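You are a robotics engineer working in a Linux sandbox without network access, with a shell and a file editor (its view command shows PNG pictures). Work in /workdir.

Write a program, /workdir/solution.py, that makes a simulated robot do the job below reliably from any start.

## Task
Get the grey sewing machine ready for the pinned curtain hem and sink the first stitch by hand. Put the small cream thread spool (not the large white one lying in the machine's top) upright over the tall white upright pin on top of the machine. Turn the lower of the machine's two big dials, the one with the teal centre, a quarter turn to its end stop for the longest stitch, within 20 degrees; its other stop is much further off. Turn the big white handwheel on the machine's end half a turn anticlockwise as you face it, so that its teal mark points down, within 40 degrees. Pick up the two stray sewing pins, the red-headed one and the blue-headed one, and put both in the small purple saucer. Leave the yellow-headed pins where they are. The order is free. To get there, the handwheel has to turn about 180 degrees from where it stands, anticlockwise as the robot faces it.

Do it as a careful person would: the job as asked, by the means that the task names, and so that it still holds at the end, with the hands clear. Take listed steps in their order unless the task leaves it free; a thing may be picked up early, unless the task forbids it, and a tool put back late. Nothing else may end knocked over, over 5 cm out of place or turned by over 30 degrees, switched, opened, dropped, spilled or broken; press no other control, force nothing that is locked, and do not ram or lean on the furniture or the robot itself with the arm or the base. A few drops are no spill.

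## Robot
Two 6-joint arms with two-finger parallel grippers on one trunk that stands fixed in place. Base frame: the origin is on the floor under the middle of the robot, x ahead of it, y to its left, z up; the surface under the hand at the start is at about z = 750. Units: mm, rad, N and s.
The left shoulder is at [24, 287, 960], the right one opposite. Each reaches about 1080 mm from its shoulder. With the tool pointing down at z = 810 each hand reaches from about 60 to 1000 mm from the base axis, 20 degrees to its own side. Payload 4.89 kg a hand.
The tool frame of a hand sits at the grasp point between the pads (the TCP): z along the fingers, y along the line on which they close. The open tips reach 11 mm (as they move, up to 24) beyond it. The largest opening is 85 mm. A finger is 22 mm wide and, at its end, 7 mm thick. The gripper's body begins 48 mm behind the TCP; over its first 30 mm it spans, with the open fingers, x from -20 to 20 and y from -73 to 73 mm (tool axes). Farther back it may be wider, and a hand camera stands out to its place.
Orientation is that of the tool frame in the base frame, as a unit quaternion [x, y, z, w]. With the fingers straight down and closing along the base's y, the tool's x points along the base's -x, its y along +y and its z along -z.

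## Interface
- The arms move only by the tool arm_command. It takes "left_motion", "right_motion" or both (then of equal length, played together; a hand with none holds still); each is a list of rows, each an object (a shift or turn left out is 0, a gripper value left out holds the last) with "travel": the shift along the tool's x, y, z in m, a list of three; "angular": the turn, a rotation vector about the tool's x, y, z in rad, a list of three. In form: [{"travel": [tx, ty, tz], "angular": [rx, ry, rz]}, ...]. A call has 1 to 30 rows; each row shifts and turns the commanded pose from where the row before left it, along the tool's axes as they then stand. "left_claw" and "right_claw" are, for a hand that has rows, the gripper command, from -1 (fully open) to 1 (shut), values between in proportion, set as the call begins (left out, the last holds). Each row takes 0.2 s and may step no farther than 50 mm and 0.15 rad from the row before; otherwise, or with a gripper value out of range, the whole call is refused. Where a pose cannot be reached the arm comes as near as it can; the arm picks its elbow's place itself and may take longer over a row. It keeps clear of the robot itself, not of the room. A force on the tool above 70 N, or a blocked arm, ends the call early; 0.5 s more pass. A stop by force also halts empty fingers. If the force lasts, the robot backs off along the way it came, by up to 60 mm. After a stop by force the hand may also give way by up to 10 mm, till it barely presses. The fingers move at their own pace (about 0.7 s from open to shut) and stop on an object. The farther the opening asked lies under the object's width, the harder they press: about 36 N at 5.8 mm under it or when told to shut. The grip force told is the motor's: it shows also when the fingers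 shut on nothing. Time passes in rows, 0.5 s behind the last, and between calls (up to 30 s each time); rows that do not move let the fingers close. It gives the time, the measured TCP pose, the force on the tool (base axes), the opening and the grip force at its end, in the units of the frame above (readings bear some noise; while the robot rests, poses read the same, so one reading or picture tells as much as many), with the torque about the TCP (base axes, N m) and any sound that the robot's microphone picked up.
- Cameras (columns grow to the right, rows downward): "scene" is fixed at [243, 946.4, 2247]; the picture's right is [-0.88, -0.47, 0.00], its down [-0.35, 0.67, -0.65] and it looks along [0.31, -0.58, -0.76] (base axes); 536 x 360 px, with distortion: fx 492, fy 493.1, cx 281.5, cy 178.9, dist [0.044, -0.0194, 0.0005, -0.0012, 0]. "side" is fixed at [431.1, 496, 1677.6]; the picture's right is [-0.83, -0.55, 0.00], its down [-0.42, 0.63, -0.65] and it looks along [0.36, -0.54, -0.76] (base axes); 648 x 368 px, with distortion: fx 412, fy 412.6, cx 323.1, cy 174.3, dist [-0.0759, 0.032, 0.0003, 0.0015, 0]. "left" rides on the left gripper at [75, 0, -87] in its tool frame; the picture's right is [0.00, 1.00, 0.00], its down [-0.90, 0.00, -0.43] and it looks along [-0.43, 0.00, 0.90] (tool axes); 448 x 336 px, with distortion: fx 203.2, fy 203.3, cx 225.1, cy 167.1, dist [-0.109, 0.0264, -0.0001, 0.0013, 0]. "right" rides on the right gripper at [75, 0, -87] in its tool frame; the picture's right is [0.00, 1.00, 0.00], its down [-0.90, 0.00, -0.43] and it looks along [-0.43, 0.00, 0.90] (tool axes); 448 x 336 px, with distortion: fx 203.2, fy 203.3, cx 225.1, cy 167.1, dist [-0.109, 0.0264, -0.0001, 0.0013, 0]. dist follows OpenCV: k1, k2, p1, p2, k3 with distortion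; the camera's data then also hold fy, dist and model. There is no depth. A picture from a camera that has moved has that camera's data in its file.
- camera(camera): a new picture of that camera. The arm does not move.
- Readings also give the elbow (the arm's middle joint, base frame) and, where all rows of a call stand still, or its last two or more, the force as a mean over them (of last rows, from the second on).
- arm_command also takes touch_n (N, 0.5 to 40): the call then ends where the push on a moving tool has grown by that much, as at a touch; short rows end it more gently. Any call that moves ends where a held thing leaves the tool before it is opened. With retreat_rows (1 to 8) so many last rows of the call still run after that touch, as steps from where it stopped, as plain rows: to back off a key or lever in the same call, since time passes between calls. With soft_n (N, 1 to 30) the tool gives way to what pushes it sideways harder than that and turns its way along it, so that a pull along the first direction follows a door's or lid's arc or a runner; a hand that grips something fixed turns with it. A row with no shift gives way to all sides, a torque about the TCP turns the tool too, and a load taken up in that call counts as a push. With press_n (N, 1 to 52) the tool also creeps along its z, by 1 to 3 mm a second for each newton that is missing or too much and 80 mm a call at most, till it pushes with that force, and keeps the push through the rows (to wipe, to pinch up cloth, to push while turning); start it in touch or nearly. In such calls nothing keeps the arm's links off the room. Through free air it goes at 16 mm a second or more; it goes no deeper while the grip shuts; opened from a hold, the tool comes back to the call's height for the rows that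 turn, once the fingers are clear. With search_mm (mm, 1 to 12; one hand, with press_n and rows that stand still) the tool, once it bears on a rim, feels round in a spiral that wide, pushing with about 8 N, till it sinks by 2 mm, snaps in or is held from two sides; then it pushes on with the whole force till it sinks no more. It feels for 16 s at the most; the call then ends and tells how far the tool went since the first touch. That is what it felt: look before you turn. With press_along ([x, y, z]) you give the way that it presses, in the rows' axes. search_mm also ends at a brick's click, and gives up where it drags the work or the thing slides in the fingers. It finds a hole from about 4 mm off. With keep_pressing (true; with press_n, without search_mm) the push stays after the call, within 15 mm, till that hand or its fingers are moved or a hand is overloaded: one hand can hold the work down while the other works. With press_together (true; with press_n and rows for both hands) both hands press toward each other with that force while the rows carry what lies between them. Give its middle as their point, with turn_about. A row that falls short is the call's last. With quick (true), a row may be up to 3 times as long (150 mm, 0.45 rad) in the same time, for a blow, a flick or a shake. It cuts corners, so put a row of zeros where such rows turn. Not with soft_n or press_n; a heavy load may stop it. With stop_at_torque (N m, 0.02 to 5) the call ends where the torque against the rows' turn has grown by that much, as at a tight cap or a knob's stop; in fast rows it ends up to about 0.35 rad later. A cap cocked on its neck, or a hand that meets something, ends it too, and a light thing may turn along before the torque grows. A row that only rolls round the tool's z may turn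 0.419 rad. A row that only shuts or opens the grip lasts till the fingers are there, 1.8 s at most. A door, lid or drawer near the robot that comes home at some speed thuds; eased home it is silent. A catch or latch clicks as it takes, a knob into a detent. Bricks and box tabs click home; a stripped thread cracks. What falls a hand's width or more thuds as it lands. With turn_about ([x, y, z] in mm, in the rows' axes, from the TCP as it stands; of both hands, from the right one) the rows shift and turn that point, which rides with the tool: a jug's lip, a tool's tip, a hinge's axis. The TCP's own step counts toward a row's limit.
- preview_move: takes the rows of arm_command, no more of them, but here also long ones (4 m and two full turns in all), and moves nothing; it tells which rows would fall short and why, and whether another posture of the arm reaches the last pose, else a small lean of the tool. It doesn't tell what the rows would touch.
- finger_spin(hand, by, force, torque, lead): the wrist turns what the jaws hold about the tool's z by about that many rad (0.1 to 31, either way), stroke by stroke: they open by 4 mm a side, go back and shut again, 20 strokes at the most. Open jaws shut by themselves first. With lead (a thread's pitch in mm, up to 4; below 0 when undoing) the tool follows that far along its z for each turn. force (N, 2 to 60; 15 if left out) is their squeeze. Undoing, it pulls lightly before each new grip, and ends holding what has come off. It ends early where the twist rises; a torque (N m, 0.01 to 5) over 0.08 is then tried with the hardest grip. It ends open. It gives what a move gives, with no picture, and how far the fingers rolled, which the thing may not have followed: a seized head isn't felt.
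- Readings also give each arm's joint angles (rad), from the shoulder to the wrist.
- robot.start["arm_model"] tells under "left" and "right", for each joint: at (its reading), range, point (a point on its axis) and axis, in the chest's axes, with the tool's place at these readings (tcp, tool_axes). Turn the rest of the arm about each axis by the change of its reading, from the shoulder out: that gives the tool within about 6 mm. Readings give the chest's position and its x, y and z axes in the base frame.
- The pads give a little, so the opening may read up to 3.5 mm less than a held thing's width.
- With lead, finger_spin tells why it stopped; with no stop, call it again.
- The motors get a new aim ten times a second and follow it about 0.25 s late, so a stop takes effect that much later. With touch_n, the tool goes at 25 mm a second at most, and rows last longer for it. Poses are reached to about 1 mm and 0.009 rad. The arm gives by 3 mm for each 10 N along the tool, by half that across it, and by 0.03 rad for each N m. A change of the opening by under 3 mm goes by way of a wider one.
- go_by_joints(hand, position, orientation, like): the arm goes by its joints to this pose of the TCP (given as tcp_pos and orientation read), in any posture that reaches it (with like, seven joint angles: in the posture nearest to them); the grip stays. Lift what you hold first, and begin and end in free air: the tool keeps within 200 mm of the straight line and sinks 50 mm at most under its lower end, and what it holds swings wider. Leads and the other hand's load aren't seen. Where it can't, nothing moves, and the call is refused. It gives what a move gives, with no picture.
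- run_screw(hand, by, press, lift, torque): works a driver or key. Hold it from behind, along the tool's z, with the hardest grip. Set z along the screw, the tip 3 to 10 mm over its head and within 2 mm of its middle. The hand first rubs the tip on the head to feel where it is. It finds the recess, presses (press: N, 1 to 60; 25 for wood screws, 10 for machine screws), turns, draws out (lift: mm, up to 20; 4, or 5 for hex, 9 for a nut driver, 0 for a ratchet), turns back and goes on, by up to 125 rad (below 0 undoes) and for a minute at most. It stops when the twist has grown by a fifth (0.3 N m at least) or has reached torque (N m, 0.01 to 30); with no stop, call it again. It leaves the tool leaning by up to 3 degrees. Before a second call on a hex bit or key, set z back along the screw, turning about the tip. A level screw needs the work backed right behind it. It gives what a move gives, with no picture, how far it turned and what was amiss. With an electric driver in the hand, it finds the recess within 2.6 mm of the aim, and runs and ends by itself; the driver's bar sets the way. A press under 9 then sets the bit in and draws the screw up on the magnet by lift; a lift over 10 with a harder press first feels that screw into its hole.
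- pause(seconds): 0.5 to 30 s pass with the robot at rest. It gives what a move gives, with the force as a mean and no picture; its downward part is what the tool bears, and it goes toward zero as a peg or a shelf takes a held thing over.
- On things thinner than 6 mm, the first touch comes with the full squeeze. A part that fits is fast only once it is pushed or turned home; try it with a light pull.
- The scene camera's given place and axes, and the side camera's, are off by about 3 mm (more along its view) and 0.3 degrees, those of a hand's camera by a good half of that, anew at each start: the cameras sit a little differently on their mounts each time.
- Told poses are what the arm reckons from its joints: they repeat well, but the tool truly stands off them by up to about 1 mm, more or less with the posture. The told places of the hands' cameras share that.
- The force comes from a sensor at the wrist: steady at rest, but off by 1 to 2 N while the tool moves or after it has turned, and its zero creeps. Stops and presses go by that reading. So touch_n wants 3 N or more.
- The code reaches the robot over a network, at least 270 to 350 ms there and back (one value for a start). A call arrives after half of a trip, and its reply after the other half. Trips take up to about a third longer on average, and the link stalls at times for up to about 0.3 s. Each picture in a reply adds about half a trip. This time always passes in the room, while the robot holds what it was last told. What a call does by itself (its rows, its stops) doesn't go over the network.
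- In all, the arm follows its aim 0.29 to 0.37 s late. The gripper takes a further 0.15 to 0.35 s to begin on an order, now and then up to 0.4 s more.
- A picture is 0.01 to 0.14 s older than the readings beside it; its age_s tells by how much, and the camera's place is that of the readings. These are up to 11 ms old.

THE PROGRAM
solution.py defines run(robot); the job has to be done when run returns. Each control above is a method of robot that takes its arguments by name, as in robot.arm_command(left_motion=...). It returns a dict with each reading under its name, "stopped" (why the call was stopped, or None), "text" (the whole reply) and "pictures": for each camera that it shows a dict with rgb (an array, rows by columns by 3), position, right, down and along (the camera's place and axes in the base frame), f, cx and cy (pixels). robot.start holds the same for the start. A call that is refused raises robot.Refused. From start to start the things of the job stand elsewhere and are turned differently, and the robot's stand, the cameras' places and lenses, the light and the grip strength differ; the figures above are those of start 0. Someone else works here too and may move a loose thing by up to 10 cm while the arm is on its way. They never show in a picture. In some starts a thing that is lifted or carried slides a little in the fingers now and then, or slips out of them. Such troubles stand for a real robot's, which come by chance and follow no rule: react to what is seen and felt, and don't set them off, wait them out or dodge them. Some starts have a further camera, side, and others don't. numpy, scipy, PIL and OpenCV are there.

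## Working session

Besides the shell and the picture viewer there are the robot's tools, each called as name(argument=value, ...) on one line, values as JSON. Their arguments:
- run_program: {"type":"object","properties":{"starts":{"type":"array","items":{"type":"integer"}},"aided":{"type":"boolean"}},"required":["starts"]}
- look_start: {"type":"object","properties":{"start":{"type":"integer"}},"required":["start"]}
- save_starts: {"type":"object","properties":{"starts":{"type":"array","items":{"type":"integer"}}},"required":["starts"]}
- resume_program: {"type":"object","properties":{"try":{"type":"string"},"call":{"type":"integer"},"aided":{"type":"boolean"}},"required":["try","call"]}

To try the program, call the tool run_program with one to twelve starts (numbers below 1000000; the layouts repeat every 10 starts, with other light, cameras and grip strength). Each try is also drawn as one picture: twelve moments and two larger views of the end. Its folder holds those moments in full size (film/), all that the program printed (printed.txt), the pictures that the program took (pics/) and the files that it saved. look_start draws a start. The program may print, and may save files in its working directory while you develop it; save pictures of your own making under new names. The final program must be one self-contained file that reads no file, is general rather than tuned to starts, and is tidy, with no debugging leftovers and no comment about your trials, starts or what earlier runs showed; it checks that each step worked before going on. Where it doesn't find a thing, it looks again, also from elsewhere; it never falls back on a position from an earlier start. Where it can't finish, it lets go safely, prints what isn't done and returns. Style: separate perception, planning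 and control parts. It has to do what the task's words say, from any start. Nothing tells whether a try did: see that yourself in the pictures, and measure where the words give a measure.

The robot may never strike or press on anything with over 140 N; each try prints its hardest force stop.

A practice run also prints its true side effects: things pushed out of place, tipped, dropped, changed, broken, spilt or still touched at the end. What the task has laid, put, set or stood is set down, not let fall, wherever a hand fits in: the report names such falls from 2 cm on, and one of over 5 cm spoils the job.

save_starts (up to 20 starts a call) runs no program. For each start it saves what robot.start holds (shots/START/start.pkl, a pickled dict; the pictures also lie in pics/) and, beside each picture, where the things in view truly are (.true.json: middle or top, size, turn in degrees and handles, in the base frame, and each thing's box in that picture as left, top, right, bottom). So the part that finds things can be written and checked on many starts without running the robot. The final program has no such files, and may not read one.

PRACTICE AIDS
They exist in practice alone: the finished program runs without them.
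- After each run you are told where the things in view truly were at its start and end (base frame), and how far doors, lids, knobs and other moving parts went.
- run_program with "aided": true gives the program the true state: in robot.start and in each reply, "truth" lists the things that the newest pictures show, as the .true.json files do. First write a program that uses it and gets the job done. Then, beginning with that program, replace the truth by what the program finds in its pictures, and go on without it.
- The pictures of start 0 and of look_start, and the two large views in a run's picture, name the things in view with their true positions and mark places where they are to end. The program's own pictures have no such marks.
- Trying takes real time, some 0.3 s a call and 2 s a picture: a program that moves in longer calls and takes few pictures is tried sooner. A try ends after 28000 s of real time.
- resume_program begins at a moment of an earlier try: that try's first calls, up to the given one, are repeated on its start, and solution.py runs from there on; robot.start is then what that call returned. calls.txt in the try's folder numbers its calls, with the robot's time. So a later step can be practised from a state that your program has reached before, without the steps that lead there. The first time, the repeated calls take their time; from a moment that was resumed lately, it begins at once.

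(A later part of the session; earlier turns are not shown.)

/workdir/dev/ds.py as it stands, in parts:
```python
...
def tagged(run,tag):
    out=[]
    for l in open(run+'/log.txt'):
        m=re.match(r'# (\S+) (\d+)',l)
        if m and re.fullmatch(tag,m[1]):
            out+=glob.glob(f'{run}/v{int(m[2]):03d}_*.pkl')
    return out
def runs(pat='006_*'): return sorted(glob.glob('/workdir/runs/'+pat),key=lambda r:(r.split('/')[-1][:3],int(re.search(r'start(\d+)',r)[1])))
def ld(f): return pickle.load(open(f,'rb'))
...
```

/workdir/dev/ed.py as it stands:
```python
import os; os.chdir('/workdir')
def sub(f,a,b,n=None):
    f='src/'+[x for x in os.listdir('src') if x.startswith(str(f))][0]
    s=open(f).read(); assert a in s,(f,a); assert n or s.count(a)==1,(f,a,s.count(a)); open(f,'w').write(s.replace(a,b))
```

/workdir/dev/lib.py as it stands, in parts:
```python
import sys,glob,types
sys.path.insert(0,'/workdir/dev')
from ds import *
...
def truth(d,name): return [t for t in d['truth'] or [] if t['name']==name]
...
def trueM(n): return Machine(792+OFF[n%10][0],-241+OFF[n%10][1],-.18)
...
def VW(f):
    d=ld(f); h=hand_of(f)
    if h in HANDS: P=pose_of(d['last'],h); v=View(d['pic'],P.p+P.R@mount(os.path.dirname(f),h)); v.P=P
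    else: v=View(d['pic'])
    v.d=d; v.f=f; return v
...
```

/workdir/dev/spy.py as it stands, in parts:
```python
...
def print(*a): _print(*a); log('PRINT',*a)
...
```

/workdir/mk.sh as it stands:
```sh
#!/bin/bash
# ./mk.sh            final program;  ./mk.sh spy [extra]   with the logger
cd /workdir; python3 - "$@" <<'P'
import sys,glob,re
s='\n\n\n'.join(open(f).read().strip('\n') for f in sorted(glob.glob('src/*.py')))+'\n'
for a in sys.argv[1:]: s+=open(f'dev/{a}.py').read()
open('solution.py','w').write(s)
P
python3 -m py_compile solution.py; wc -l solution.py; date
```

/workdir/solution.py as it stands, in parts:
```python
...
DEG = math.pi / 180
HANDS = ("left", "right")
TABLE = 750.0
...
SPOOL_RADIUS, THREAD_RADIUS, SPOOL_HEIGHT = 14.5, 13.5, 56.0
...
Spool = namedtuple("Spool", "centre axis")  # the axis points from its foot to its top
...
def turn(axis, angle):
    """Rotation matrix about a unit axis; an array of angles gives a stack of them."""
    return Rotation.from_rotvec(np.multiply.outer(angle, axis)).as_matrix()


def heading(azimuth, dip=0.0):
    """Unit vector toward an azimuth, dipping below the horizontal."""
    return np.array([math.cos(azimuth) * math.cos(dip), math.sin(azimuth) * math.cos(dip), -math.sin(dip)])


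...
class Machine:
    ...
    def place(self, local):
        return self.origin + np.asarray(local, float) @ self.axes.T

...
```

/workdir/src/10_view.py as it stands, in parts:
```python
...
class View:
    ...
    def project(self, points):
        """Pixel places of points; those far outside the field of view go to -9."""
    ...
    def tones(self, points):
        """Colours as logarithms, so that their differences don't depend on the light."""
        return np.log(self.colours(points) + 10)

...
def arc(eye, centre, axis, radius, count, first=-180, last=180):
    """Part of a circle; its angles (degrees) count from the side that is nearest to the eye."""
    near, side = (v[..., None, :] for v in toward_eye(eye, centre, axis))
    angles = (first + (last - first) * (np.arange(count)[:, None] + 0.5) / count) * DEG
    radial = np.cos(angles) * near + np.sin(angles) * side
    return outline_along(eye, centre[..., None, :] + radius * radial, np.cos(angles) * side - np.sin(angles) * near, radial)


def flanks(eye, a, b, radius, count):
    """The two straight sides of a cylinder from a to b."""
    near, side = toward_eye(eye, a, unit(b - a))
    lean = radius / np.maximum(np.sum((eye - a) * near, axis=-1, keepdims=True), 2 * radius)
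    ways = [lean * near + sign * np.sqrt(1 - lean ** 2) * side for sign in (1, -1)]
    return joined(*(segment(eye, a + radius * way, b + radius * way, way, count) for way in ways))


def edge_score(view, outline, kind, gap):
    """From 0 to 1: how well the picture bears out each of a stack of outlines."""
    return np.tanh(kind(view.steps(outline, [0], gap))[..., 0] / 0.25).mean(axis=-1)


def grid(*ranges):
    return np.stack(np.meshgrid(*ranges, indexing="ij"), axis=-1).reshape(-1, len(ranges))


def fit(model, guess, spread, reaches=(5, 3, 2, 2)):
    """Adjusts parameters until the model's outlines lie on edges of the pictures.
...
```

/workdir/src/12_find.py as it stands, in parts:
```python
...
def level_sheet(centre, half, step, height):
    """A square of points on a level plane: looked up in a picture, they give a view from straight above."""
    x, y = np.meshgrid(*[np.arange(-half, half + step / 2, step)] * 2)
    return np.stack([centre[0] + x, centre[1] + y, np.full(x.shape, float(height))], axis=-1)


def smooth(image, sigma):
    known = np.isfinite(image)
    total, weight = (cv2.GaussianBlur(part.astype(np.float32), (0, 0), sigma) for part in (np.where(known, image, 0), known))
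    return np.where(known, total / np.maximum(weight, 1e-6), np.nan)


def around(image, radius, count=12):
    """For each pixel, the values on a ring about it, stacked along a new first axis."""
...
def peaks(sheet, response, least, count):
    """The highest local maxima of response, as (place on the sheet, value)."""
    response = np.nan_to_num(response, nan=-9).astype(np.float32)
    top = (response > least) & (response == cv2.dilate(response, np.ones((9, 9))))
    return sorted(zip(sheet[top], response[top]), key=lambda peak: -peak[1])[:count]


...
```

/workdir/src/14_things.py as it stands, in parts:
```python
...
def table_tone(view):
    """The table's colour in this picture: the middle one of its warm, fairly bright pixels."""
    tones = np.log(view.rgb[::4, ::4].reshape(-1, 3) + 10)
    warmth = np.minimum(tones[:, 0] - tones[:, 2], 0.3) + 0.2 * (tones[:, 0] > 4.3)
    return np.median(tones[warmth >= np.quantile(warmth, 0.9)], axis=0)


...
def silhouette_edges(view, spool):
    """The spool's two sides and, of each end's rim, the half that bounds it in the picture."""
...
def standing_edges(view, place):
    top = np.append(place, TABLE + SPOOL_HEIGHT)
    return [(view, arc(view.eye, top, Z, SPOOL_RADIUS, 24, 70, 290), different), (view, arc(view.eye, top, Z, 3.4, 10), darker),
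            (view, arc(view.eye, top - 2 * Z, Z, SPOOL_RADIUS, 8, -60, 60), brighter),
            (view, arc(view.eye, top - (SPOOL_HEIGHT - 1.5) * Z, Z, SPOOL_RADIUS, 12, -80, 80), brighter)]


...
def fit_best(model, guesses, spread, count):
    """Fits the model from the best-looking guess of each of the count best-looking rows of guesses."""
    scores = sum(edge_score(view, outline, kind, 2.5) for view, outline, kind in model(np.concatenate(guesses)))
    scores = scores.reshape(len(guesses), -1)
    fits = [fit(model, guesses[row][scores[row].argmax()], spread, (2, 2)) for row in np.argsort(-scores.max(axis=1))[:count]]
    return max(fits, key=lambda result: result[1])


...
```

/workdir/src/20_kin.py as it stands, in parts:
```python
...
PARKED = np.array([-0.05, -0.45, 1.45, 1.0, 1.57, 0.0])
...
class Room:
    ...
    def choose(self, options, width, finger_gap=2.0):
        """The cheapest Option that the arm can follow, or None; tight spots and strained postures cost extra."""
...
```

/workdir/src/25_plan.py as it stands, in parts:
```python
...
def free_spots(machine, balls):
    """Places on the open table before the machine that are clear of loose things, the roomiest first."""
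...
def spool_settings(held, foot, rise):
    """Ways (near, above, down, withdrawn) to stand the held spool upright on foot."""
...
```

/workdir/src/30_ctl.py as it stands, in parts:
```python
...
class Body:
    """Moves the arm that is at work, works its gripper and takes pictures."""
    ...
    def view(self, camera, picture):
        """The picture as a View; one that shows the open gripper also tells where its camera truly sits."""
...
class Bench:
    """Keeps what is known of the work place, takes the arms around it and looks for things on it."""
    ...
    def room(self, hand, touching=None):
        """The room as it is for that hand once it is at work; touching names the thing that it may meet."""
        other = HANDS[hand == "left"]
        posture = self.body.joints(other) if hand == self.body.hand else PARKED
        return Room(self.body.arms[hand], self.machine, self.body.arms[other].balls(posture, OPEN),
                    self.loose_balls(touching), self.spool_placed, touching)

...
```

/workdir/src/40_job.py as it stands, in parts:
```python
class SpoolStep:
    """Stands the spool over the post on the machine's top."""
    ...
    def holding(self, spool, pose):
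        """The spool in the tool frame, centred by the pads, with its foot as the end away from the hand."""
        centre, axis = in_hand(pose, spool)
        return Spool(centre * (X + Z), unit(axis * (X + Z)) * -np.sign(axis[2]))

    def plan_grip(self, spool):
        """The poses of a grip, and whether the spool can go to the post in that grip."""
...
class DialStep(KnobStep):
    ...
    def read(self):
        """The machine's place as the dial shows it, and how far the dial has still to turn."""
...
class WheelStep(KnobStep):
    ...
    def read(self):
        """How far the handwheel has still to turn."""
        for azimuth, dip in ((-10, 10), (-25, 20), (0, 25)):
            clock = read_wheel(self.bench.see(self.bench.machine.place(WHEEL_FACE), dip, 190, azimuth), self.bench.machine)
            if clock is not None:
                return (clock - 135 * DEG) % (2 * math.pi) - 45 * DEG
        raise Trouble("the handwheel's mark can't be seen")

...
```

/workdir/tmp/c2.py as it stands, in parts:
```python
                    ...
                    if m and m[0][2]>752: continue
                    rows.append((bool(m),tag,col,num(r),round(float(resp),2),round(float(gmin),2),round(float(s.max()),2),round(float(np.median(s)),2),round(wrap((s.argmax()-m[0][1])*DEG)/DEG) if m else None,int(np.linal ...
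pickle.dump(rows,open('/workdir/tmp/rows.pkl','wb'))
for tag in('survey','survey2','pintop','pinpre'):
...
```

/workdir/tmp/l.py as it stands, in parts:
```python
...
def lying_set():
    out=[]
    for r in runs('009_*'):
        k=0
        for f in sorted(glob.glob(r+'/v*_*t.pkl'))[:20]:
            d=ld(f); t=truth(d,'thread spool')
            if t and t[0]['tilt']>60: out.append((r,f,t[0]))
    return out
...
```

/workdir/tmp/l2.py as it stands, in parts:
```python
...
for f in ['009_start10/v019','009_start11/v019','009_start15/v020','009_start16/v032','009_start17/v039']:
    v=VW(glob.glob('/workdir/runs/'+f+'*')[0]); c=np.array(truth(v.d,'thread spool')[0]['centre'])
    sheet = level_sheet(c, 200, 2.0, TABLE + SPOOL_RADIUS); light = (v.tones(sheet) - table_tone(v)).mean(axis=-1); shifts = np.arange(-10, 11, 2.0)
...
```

View /workdir/tmp/z.png

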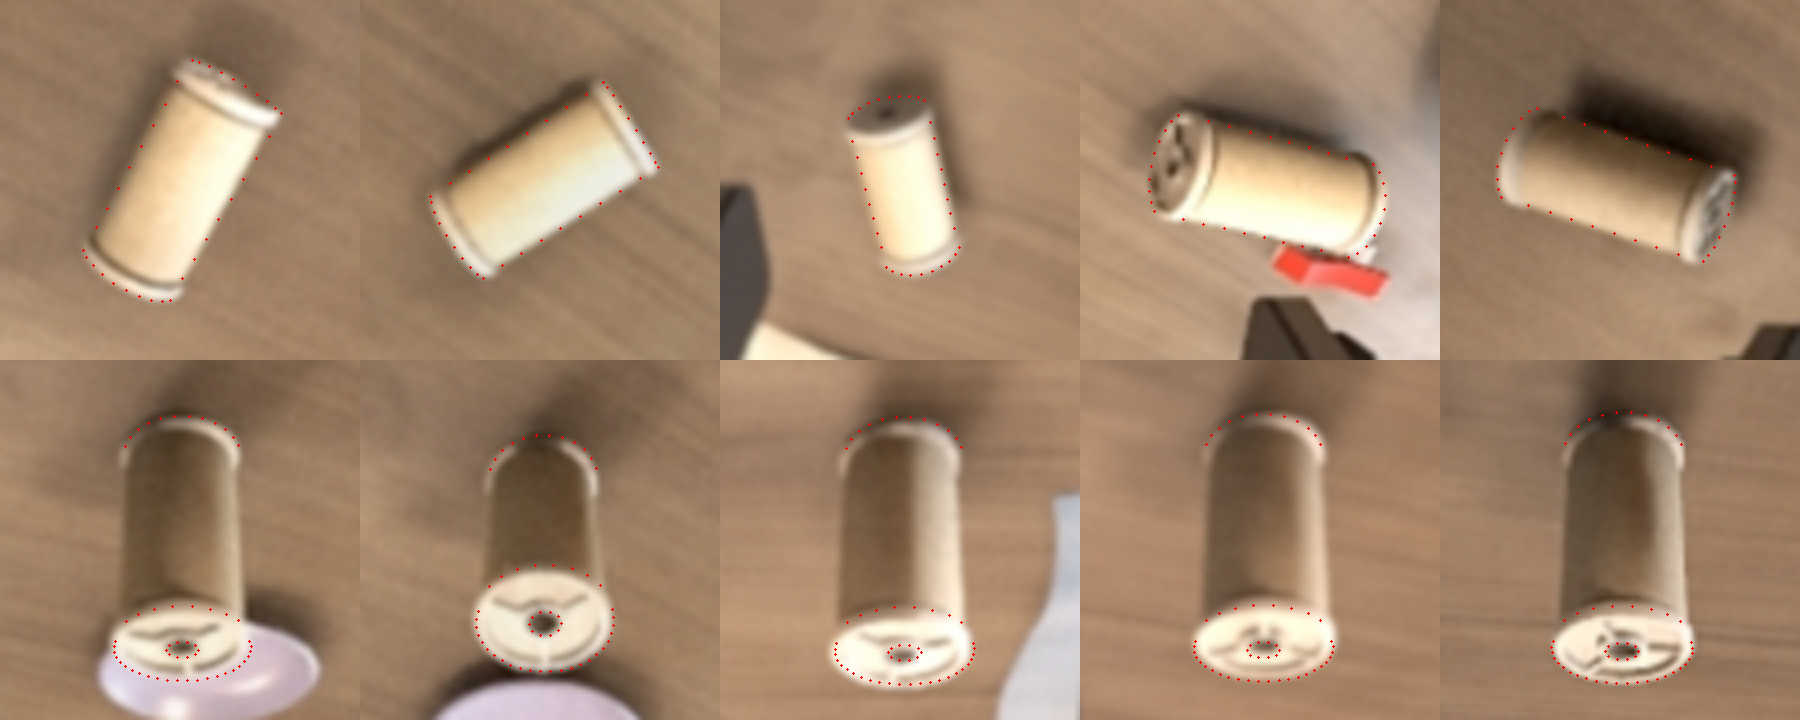

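```bash
cd /workdir && cat > tmp/l3.py <<'E'
import sys,time; sys.path[:0]=['/workdir/dev','/workdir/tmp']
from lib import *
import lib
lib.THREAD_RADIUS=13.0
def lying(place): return Spool(place * (X + Y) + (TABLE + SPOOL_RADIUS) * Z, turn(Z, place[..., 2]) @ X)
def st2(view, place):
    top = np.append(place, TABLE + SPOOL_HEIGHT)
    return standing_edges(view,place)+[(view,flanks(view.eye,top-52*Z,top-20*Z,13.0,6),different)]
rows=[]
for r in runs('00[69]_*'):
    fs=sorted(glob.glob(r+'/v*_*t.pkl'))
    for f in (fs[1:18] if '009' in r else fs[1:5]+tagged(r,'survey2')):
        v=VW(f); t=truth(v.d,'thread spool'); t=t[0] if t else None; c=v.hit([[224,168]],750)[0]
        if np.linalg.norm(c-v.eye)>450: continue
        def hit(p,ly): return bool(t) and (t['tilt']>60)==ly and np.linalg.norm(p[:2]-t['centre'][:2])<6
        sheet = level_sheet(c, 240, 1.5, TABLE + SPOOL_HEIGHT)
        light = smooth((v.tones(sheet) - table_tone(v)).mean(axis=-1), 0.8); face = np.sort(around(light, 6), axis=0)[1]
        for k,(top,_) in enumerate(peaks(sheet, np.minimum(face, 0.5) * np.maximum(face - light, 0), 0.03, 8)):
            p,s=fit(lambda place: standing_edges(v, place), top[:2], np.full(2, 3.0), (3, 2)); p2,s2=fit(lambda place: st2(v, place), top[:2], np.full(2, 3.0), (3, 2))
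            rows.append(('S',hit(p2,False),f[14:-4],k,round(s,2),round(s2,2),p2.round().tolist()))
        sheet = level_sheet(c, 250, 2.0, TABLE + SPOOL_RADIUS); light = smooth((v.tones(sheet) - table_tone(v)).mean(axis=-1),3); shifts = np.arange(-12, 13, 2.0)
        ring=np.sort(np.nan_to_num(around(light,19,16)),axis=0)[-4]
        for k,(middle,resp) in enumerate(peaks(sheet, smooth(light,3)-np.maximum(ring,0), 0.1, 4)):
            guesses = [grid(middle[0] + shifts, middle[1] + shifts, [azimuth * DEG]) for azimuth in range(0, 180, 10)]
            p, s = fit_best(lambda place: silhouette_edges(v, lying(place)), guesses, np.array([3, 3, 0.15]), 2)
            rows.append(('L',hit(p,True),f[14:-4],k,round(float(edge_score(v,silhouette_edges(v,lying(p))[0][1],brighter,7)),2),round(s,2),p[:2].round().tolist()))
        if t: rows.append(('T',t['tilt']>60,f[14:-4],v.project(np.array(t['centre'])).round().tolist(),int(np.linalg.norm(t['centre']-v.eye))))
pickle.dump(rows,open('/workdir/tmp/rows.pkl','wb'))
for K in 'SL':
    T=[x for x in rows if x[0]==K and x[1]]; F=[x for x in rows if x[0]==K and not x[1]]
    best={}
    for x in T:
        if x[2] not in best or x[5]>best[x[2]][5]: best[x[2]]=x
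    print(K,len(best),len(F))
    for x in sorted(best.values(),key=lambda x:x[5])[:7]: print('  ',x)
    for x in sorted(F,key=lambda x:-x[5])[:9]: print('  ',x)
    print('  missed',[x[2:] for x in rows if x[0]=='T' and x[1]==(K=='L') and x[2] not in best and x[4]<350])
E
time python3 tmp/l3.py
```

```text
S 72 810
   ('S', np.True_, '009_start17/v012_right', 0, 0.57, 0.62, [858.0, 65.0])
   ('S', np.True_, '009_start17/v018_right', 0, 0.57, 0.64, [859.0, 65.0])
   ('S', np.True_, '009_start17/v024_right', 0, 0.58, 0.65, [858.0, 65.0])
   ('S', np.True_, '006_start7/v013_right', 1, 0.65, 0.69, [859.0, 66.0])
   ('S', np.True_, '009_start15/v011_right', 0, 0.83, 0.75, [876.0, 120.0])
   ('S', np.True_, '006_start2/v011_right', 0, 0.89, 0.77, [851.0, 134.0])
   ('S', np.True_, '009_start12/v011_right', 0, 0.89, 0.77, [851.0, 134.0])
   ('S', np.False_, '006_start2/v011_right', 7, 0.61, 0.56, [829.0, 388.0])
   ('S', np.False_, '009_start17/v022_right', 7, 0.5, 0.49, [806.0, 298.0])
   ('S', False, '009_start18/v039_right', 0, 0.57, 0.48, [1066.0, -364.0])
   ('S', np.False_, '006_start7/v011_right', 1, 0.42, 0.45, [781.0, 300.0])
   ('S', False, '009_start12/v028_right', 5, 0.5, 0.45, [702.0, 400.0])
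   ('S', False, '009_start15/v024_right', 1, 0.36, 0.45, [969.0, -265.0])
   ('S', False, '009_start18/v019_right', 0, 0.53, 0.45, [1066.0, -364.0])
   ('S', False, '009_start18/v033_right', 1, 0.5, 0.45, [715.0, 404.0])
   ('S', np.False_, '006_start2/v011_right', 4, 0.5, 0.44, [843.0, 375.0])
  missed [('006_start4/v014_right', [298.0, 178.0], 231), ('006_start4/v022_left', [-9.0, -9.0], 302), ('006_start5/v007_left', [150.0, 217.0], 249), ('006_start8/v007_left', [78.0, 253.0], 321), ('006_start9/v005_left', [-9.0, -9.0], 253), ('009_start15/v007_left', [147.0, 224.0], 247), ('009_start18/v007_left', [78.0, 247.0], 322)]
L 25 676
   ('L', np.True_, '009_start17/v037_right', 0, 0.52, 0.53, [847.0, 1.0])
   ('L', np.True_, '009_start17/v033_right', 2, 0.7, 0.7, [846.0, 4.0])
   ('L', np.True_, '009_start17/v039_right', 2, 0.56, 0.73, [845.0, 5.0])
   ('L', np.True_, '009_start16/v032_right', 2, 0.61, 0.77, [785.0, 272.0])
   ('L', np.True_, '009_start17/v041_right', 0, 0.77, 0.78, [848.0, 1.0])
   ('L', np.True_, '009_start10/v019_right', 1, 0.79, 0.81, [797.0, -37.0])
   ('L', np.True_, '009_start10/v039_right', 0, 0.53, 0.81, [799.0, -38.0])
   ('L', False, '006_start3/v007_left', 3, 0.86, 0.87, [855.0, -25.0])
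   ('L', False, '009_start13/v007_left', 3, 0.86, 0.85, [854.0, -25.0])
   ('L', False, '006_start7/v007_left', 0, 0.89, 0.82, [866.0, 45.0])
   ('L', False, '006_start2/v005_left', 1, 0.99, 0.78, [776.0, -250.0])
   ('L', False, '006_start6/v007_left', 3, 0.87, 0.78, [1020.0, 185.0])
   ('L', False, '009_start17/v007_left', 2, 0.98, 0.78, [860.0, 50.0])
   ('L', np.False_, '009_start13/v041_right', 3, 0.44, 0.77, [983.0, -305.0])
   ('L', False, '009_start17/v007_left', 3, 0.88, 0.76, [1068.0, 184.0])
   ('L', False, '006_start7/v007_left', 3, 0.54, 0.75, [1071.0, 466.0])
  missed [('009_start10/v033_right', [-9.0, -9.0], 177), ('009_start10/v035_right', [-9.0, -9.0], 223), ('009_start10/v037_right', [201.0, 351.0], 348), ('009_start10/v041_right', [-9.0, -9.0], 219), ('009_start11/v021_right', [188.0, 183.0], 234), ('009_start11/v023_right', [320.0, 142.0], 242), ('009_start11/v027_right', [296.0, -13.0], 223), ('009_start11/v031_right', [398.0, 72.0], 289), ('009_start11/v033_right', [116.0, 261.0], 321), ('009_start11/v035_right', [-9.0, -9.0], 194), ('009_start11/v041_right', [188.0, 182.0], 233), ('009_start11/v043_right', [319.0, 141.0], 244), ('009_start12/v022_right', [218.0, 183.0], 231), ('009_start12/v030_right', [225.0, 167.0], 190), ('009_start13/v027_right', [136.0, 220.0], 340), ('009_start13/v037_right', [-4.0, 149.0], 335), ('009_start15/v020_right', [190.0, 201.0], 291), ('009_start15/v022_right', [144.0, 197.0], 262), ('009_start15/v024_right', [224.0, 169.0], 277), ('009_start15/v026_right', [225.0, 169.0], 279), ('009_start15/v028_right', [224.0, 169.0], 279), ('009_start15/v030_right', [224.0, 169.0], 279), ('009_start15/v032_right', [225.0, 169.0], 279), ('009_start15/v034_right', [225.0, 169.0], 279), ('009_start15/v036_right', [224.0, 169.0], 279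), ('009_start16/v026_right', [290.0, 269.0], 307), ('009_start16/v028_right', [443.0, 105.0], 257), ('009_start16/v038_right', [384.0, 54.0], 179), ('009_start17/v043_right', [-12.0, -5.0], 207)]
real	1m24.993s
user	1m22.746s
sys	0m2.661s
```

```bash
cd /workdir && python3 - <<'E'
s=open('tmp/l3.py').read()
i=s.index("        sheet = level_sheet(c, 240"); j=s.index("        sheet = level_sheet(c, 250")
s=s[:i]+s[j:]
s=s.replace("ring=np.sort(np.nan_to_num(around(light,19,16)),axis=0)[-4]","tn=v.tones(sheet)-table_tone(v); wood=((np.ptp(tn,axis=-1)<0.2)&(np.abs(light+0.15)<0.45)).astype(float); ring=np.nan_to_num(around(wood,20,16)).mean(axis=0)")
s=s.replace("smooth(light,3)-np.maximum(ring,0), 0.1, 4","smooth(np.minimum(light,0.5),4)*smooth(np.maximum(ring-0.4,0),2), 0.05, 3").replace("for K in 'SL'","for K in 'L'").replace("round(float(edge_score(v,silhouette_edges(v,lying(p))[0][1],brighter,7)),2)","round(float(resp),2)").replace("x[4]<350","x[4]<350 and x[3][0]>0")
open('tmp/l4.py','w').write(s)
E
python3 tmp/l4.py
```

```text
L 39 510
   ('L', np.True_, '009_start11/v023_right', 0, 0.25, 0.67, [664.0, -7.0])
   ('L', np.True_, '009_start11/v043_right', 0, 0.25, 0.69, [664.0, -7.0])
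   ('L', np.True_, '009_start15/v022_right', 0, 0.12, 0.7, [915.0, -56.0])
   ('L', np.True_, '009_start16/v032_right', 0, 0.14, 0.77, [785.0, 272.0])
   ('L', np.True_, '009_start17/v041_right', 0, 0.17, 0.78, [848.0, 1.0])
   ('L', np.True_, '009_start15/v024_right', 0, 0.27, 0.79, [914.0, -55.0])
   ('L', np.True_, '009_start15/v036_right', 0, 0.27, 0.79, [914.0, -56.0])
   ('L', False, '006_start7/v007_left', 0, 0.25, 0.82, [866.0, 45.0])
   ('L', False, '006_start2/v005_left', 0, 0.26, 0.8, [861.0, 151.0])
   ('L', False, '006_start6/v007_left', 1, 0.13, 0.8, [1020.0, 186.0])
   ('L', False, '009_start17/v007_left', 1, 0.12, 0.76, [1068.0, 184.0])
   ('L', np.False_, '009_start12/v026_right', 0, 0.21, 0.74, [818.0, -38.0])
   ('L', False, '006_start0/v007_left', 0, 0.18, 0.73, [830.0, -12.0])
   ('L', False, '006_start3/v013_right', 1, 0.13, 0.73, [864.0, -19.0])
   ('L', False, '009_start10/v007_left', 0, 0.18, 0.73, [829.0, -13.0])
   ('L', np.False_, '009_start16/v038_right', 1, 0.1, 0.72, [788.0, 264.0])
  missed [('009_start10/v037_right', [201.0, 351.0], 348), ('009_start11/v027_right', [296.0, -13.0], 223), ('009_start11/v033_right', [116.0, 261.0], 321), ('009_start12/v026_right', [158.0, 43.0], 190), ('009_start13/v027_right', [136.0, 220.0], 340), ('009_start16/v028_right', [443.0, 105.0], 257), ('009_start16/v038_right', [384.0, 54.0], 179), ('009_start17/v037_right', [173.0, 3.0], 181), ('009_start17/v039_right', [107.0, 164.0], 262)]
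```

```bash
cd /workdir && python3 - <<'E'
import sys; sys.path.insert(0,'/workdir/dev')
from ed import sub
sub('00','14.5, 13.5, 56.0','14.5, 13.2, 56.0')
sub(14,'''            (view, arc(view.eye, top - (SPOOL_HEIGHT - 1.5) * Z, Z, SPOOL_RADIUS, 12, -80, 80), brighter)]''','''            (view, flanks(view.eye, top - 20 * Z, top - (SPOOL_HEIGHT - 4) * Z, THREAD_RADIUS, 6), different),
            (view, arc(view.eye, top - (SPOOL_HEIGHT - 1.5) * Z, Z, SPOOL_RADIUS, 12, -80, 80), brighter)]''')
sub(14,'''        if support > 0.6:
''','''        if support > 0.6 * strictness(half):
''')
sub(14,'support > 0.57 and','support > 0.57 * strictness(half) and')
sub(14,'half, 0.18)','half, 0.18 * strictness(half))')
sub(14,'''def find_saucer(''','''def strictness(half):
    """A small window holds few chances of a false match, so less evidence will do there."""
    return np.interp(half, (30, 140), (0.78, 1.0))


def find_saucer(''')
sub(14,'''    light = (view.tones(sheet) - table_tone(view)).mean(axis=-1)
    shifts = np.arange(-10, 11, 2.0)
    for middle, _ in peaks(sheet, smooth(light, 4) - smooth(light, 12), 0.08, 4):
''','''    tones = view.tones(sheet) - table_tone(view)
    light = smooth(tones.mean(axis=-1), 3)
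    wood = (np.ptp(tones, axis=-1) < 0.2) & (np.abs(light + 0.15) < 0.45)
    ringed = np.nan_to_num(around(wood.astype(float), 20, 16)).mean(axis=0)
    shifts = np.arange(-14, 15, 2.0)
    for middle, _ in peaks(sheet, smooth(np.minimum(light, 0.5), 4) * smooth(np.maximum(ringed - 0.4, 0), 2), 0.14 * strictness(half) ** 3, 3):
''')
sub(14,'half + 30, 2.0, TABLE + SPOOL_RADIUS','half + 44, 2.0, TABLE + SPOOL_RADIUS')
sub(14,'np.array([3, 3, 0.15]), 1)\n        if support > 0.75:','np.array([3, 3, 0.15]), 2)\n        if support > 0.63 * strictness(half):')
sub(14,'a pale patch with the silhouette','a pale patch amid bare table, with the silhouette')
E
cat > tmp/r.py <<'E'
import sys,time; sys.path[:0]=['/workdir/dev','/workdir/tmp']
from lib import *
class Rb: pass
def bench_for(n):
    rb=Rb(); rb.start=ld(f'/workdir/shots/{n}/start.pkl')
    for h in HANDS: rb.start[h+'_joint angles']=np.insert(PARKED,2,0)
    b=Bench(Body(rb)); b.machine=trueM(n); b.park=lambda:None; return b
if __name__=='__main__':
  b=bench_for(0); S=SpoolStep(b)
  for x,y in[(914,-56),(797,-36),(784,270),(900,100),(700,-100),(830,-110),(950,250),(650,100)]:
    o=''
    for az in range(0,180,15):
        b.body.hand='right'; sp=Spool(np.array([x,y,764.5]),heading(az*DEG))
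        try:
            P,d=S.plan_grip(sp); h=S.holding(sp,P[1]); ok=d or any(b.room(b.body.hand).choose(spool_settings(h,s,20),60) for s in free_spots(b.machine,[]))
            o+=' %s%+03d%s'%(b.body.hand[0],round(-math.asin(h.axis[0])/DEG),'D' if d else 't' if ok else '!')
        except OutOfReach: o+=' -----'
    print(x,y,o)
E
python3 tmp/r.py; grep -A6 -m1 DROP runs/009_start15/log.txt | cut -c1-150; tail -12 runs/009_start15/log.txt | cut -c1-150 | head -5
```

```text
914 -56  l-55t l+38t ----- ----- ----- ----- l+38t l+38t l+38t r+38D r+38D r+38D
797 -36  r+38D r-55t r-55t r-65! l+38t l+38t r-65! r-55t r+38D r+38D r+38D r+38D
784 270  r+38D r+38D r-55t r-55t r+38D r+38D r-55t l+38t l+38t l+38t l+38t l-55t
900 100  r+38D r-55t l+38t l+38t l+38t l+45t l+38t l+38t l+38t l+38t l-55t r+38D
700 -100  r+38D r-65! l+38t l+38t l+38t r+45t r+45t r+45t r+45t r+38D r+38D r+38D
830 -110  ----- ----- ----- ----- ----- l+38t l+38t r+45t r+38D r+38D r+38D -----
950 250  l-55t l-55t l+38t l+38t l+38t l-55t l+38t l+38t l+38t l+38t l+38t l-55t
650 100  r+38D r+38D r-55t r-55t r+38D r+45t r+45t r+45t r+45t r+38D r+38D r+38D
DROP [ 855.2  -30.5 1126.8]
18 45.3 thread_on.hover.go R 5 {'claw': -0.06} [840.3, -180.2, 1150.0] F [-0.8, 3.0, 0.1] T [-0.39, 0.18, -0.07] w 44.8 0.0  ['heard: thud']
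PRINT Working on the spool on its pin: dropped on purpose
19 49.5 seek.scan.see.go R 16 {'claw': -1.0} [815.3, -49.7, 914.8] F [-0.3, 1.0, 0.3] T [-0.12, -0.08, 0.03] w 84.8 0.1  
# seek.scan.see 20 [('spool', [914.0, -56.0, 765.0], 124.0, 90), ('aucer', [704.0, -24.0, 757.0], 172.0, 0)]
     find_mount  [76.91, 0.41, -86.43]
     spool  None
# seek.inspect.see 34 [('spool', [914.0, -56.0, 765.0], 124.0, 90), ('aucer', [704.0, -24.0, 757.0], 172.0, 0)]
     spool  [[913.88, -55.87, 764.5], [0.84, 0.55, 0.0]]
PRINT Working on the spool on its pin: it is out of reach
35 65.1 seek.inspect.see.go R 1 {'claw': -1.0} [865.3, -66.8, 928.5] F [-0.4, 1.0, -0.4] T [-0.13, -0.04, 0.03] w 84.8 0.1  
# seek.inspect.see 36 [('spool', [914.0, -56.0, 765.0], 124.0, 90), ('aucer', [704.0, -24.0, 757.0], 172.0, 0)]
```

```bash
cd /workdir && python3 - <<'E'
import sys; sys.path.insert(0,'/workdir/dev')
from ed import sub
sub(40,'45, -45, -55, -65)','45, -45, -55)')
E
./mk.sh spy
```

```text
1441 solution.py
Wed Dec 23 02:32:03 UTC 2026
```

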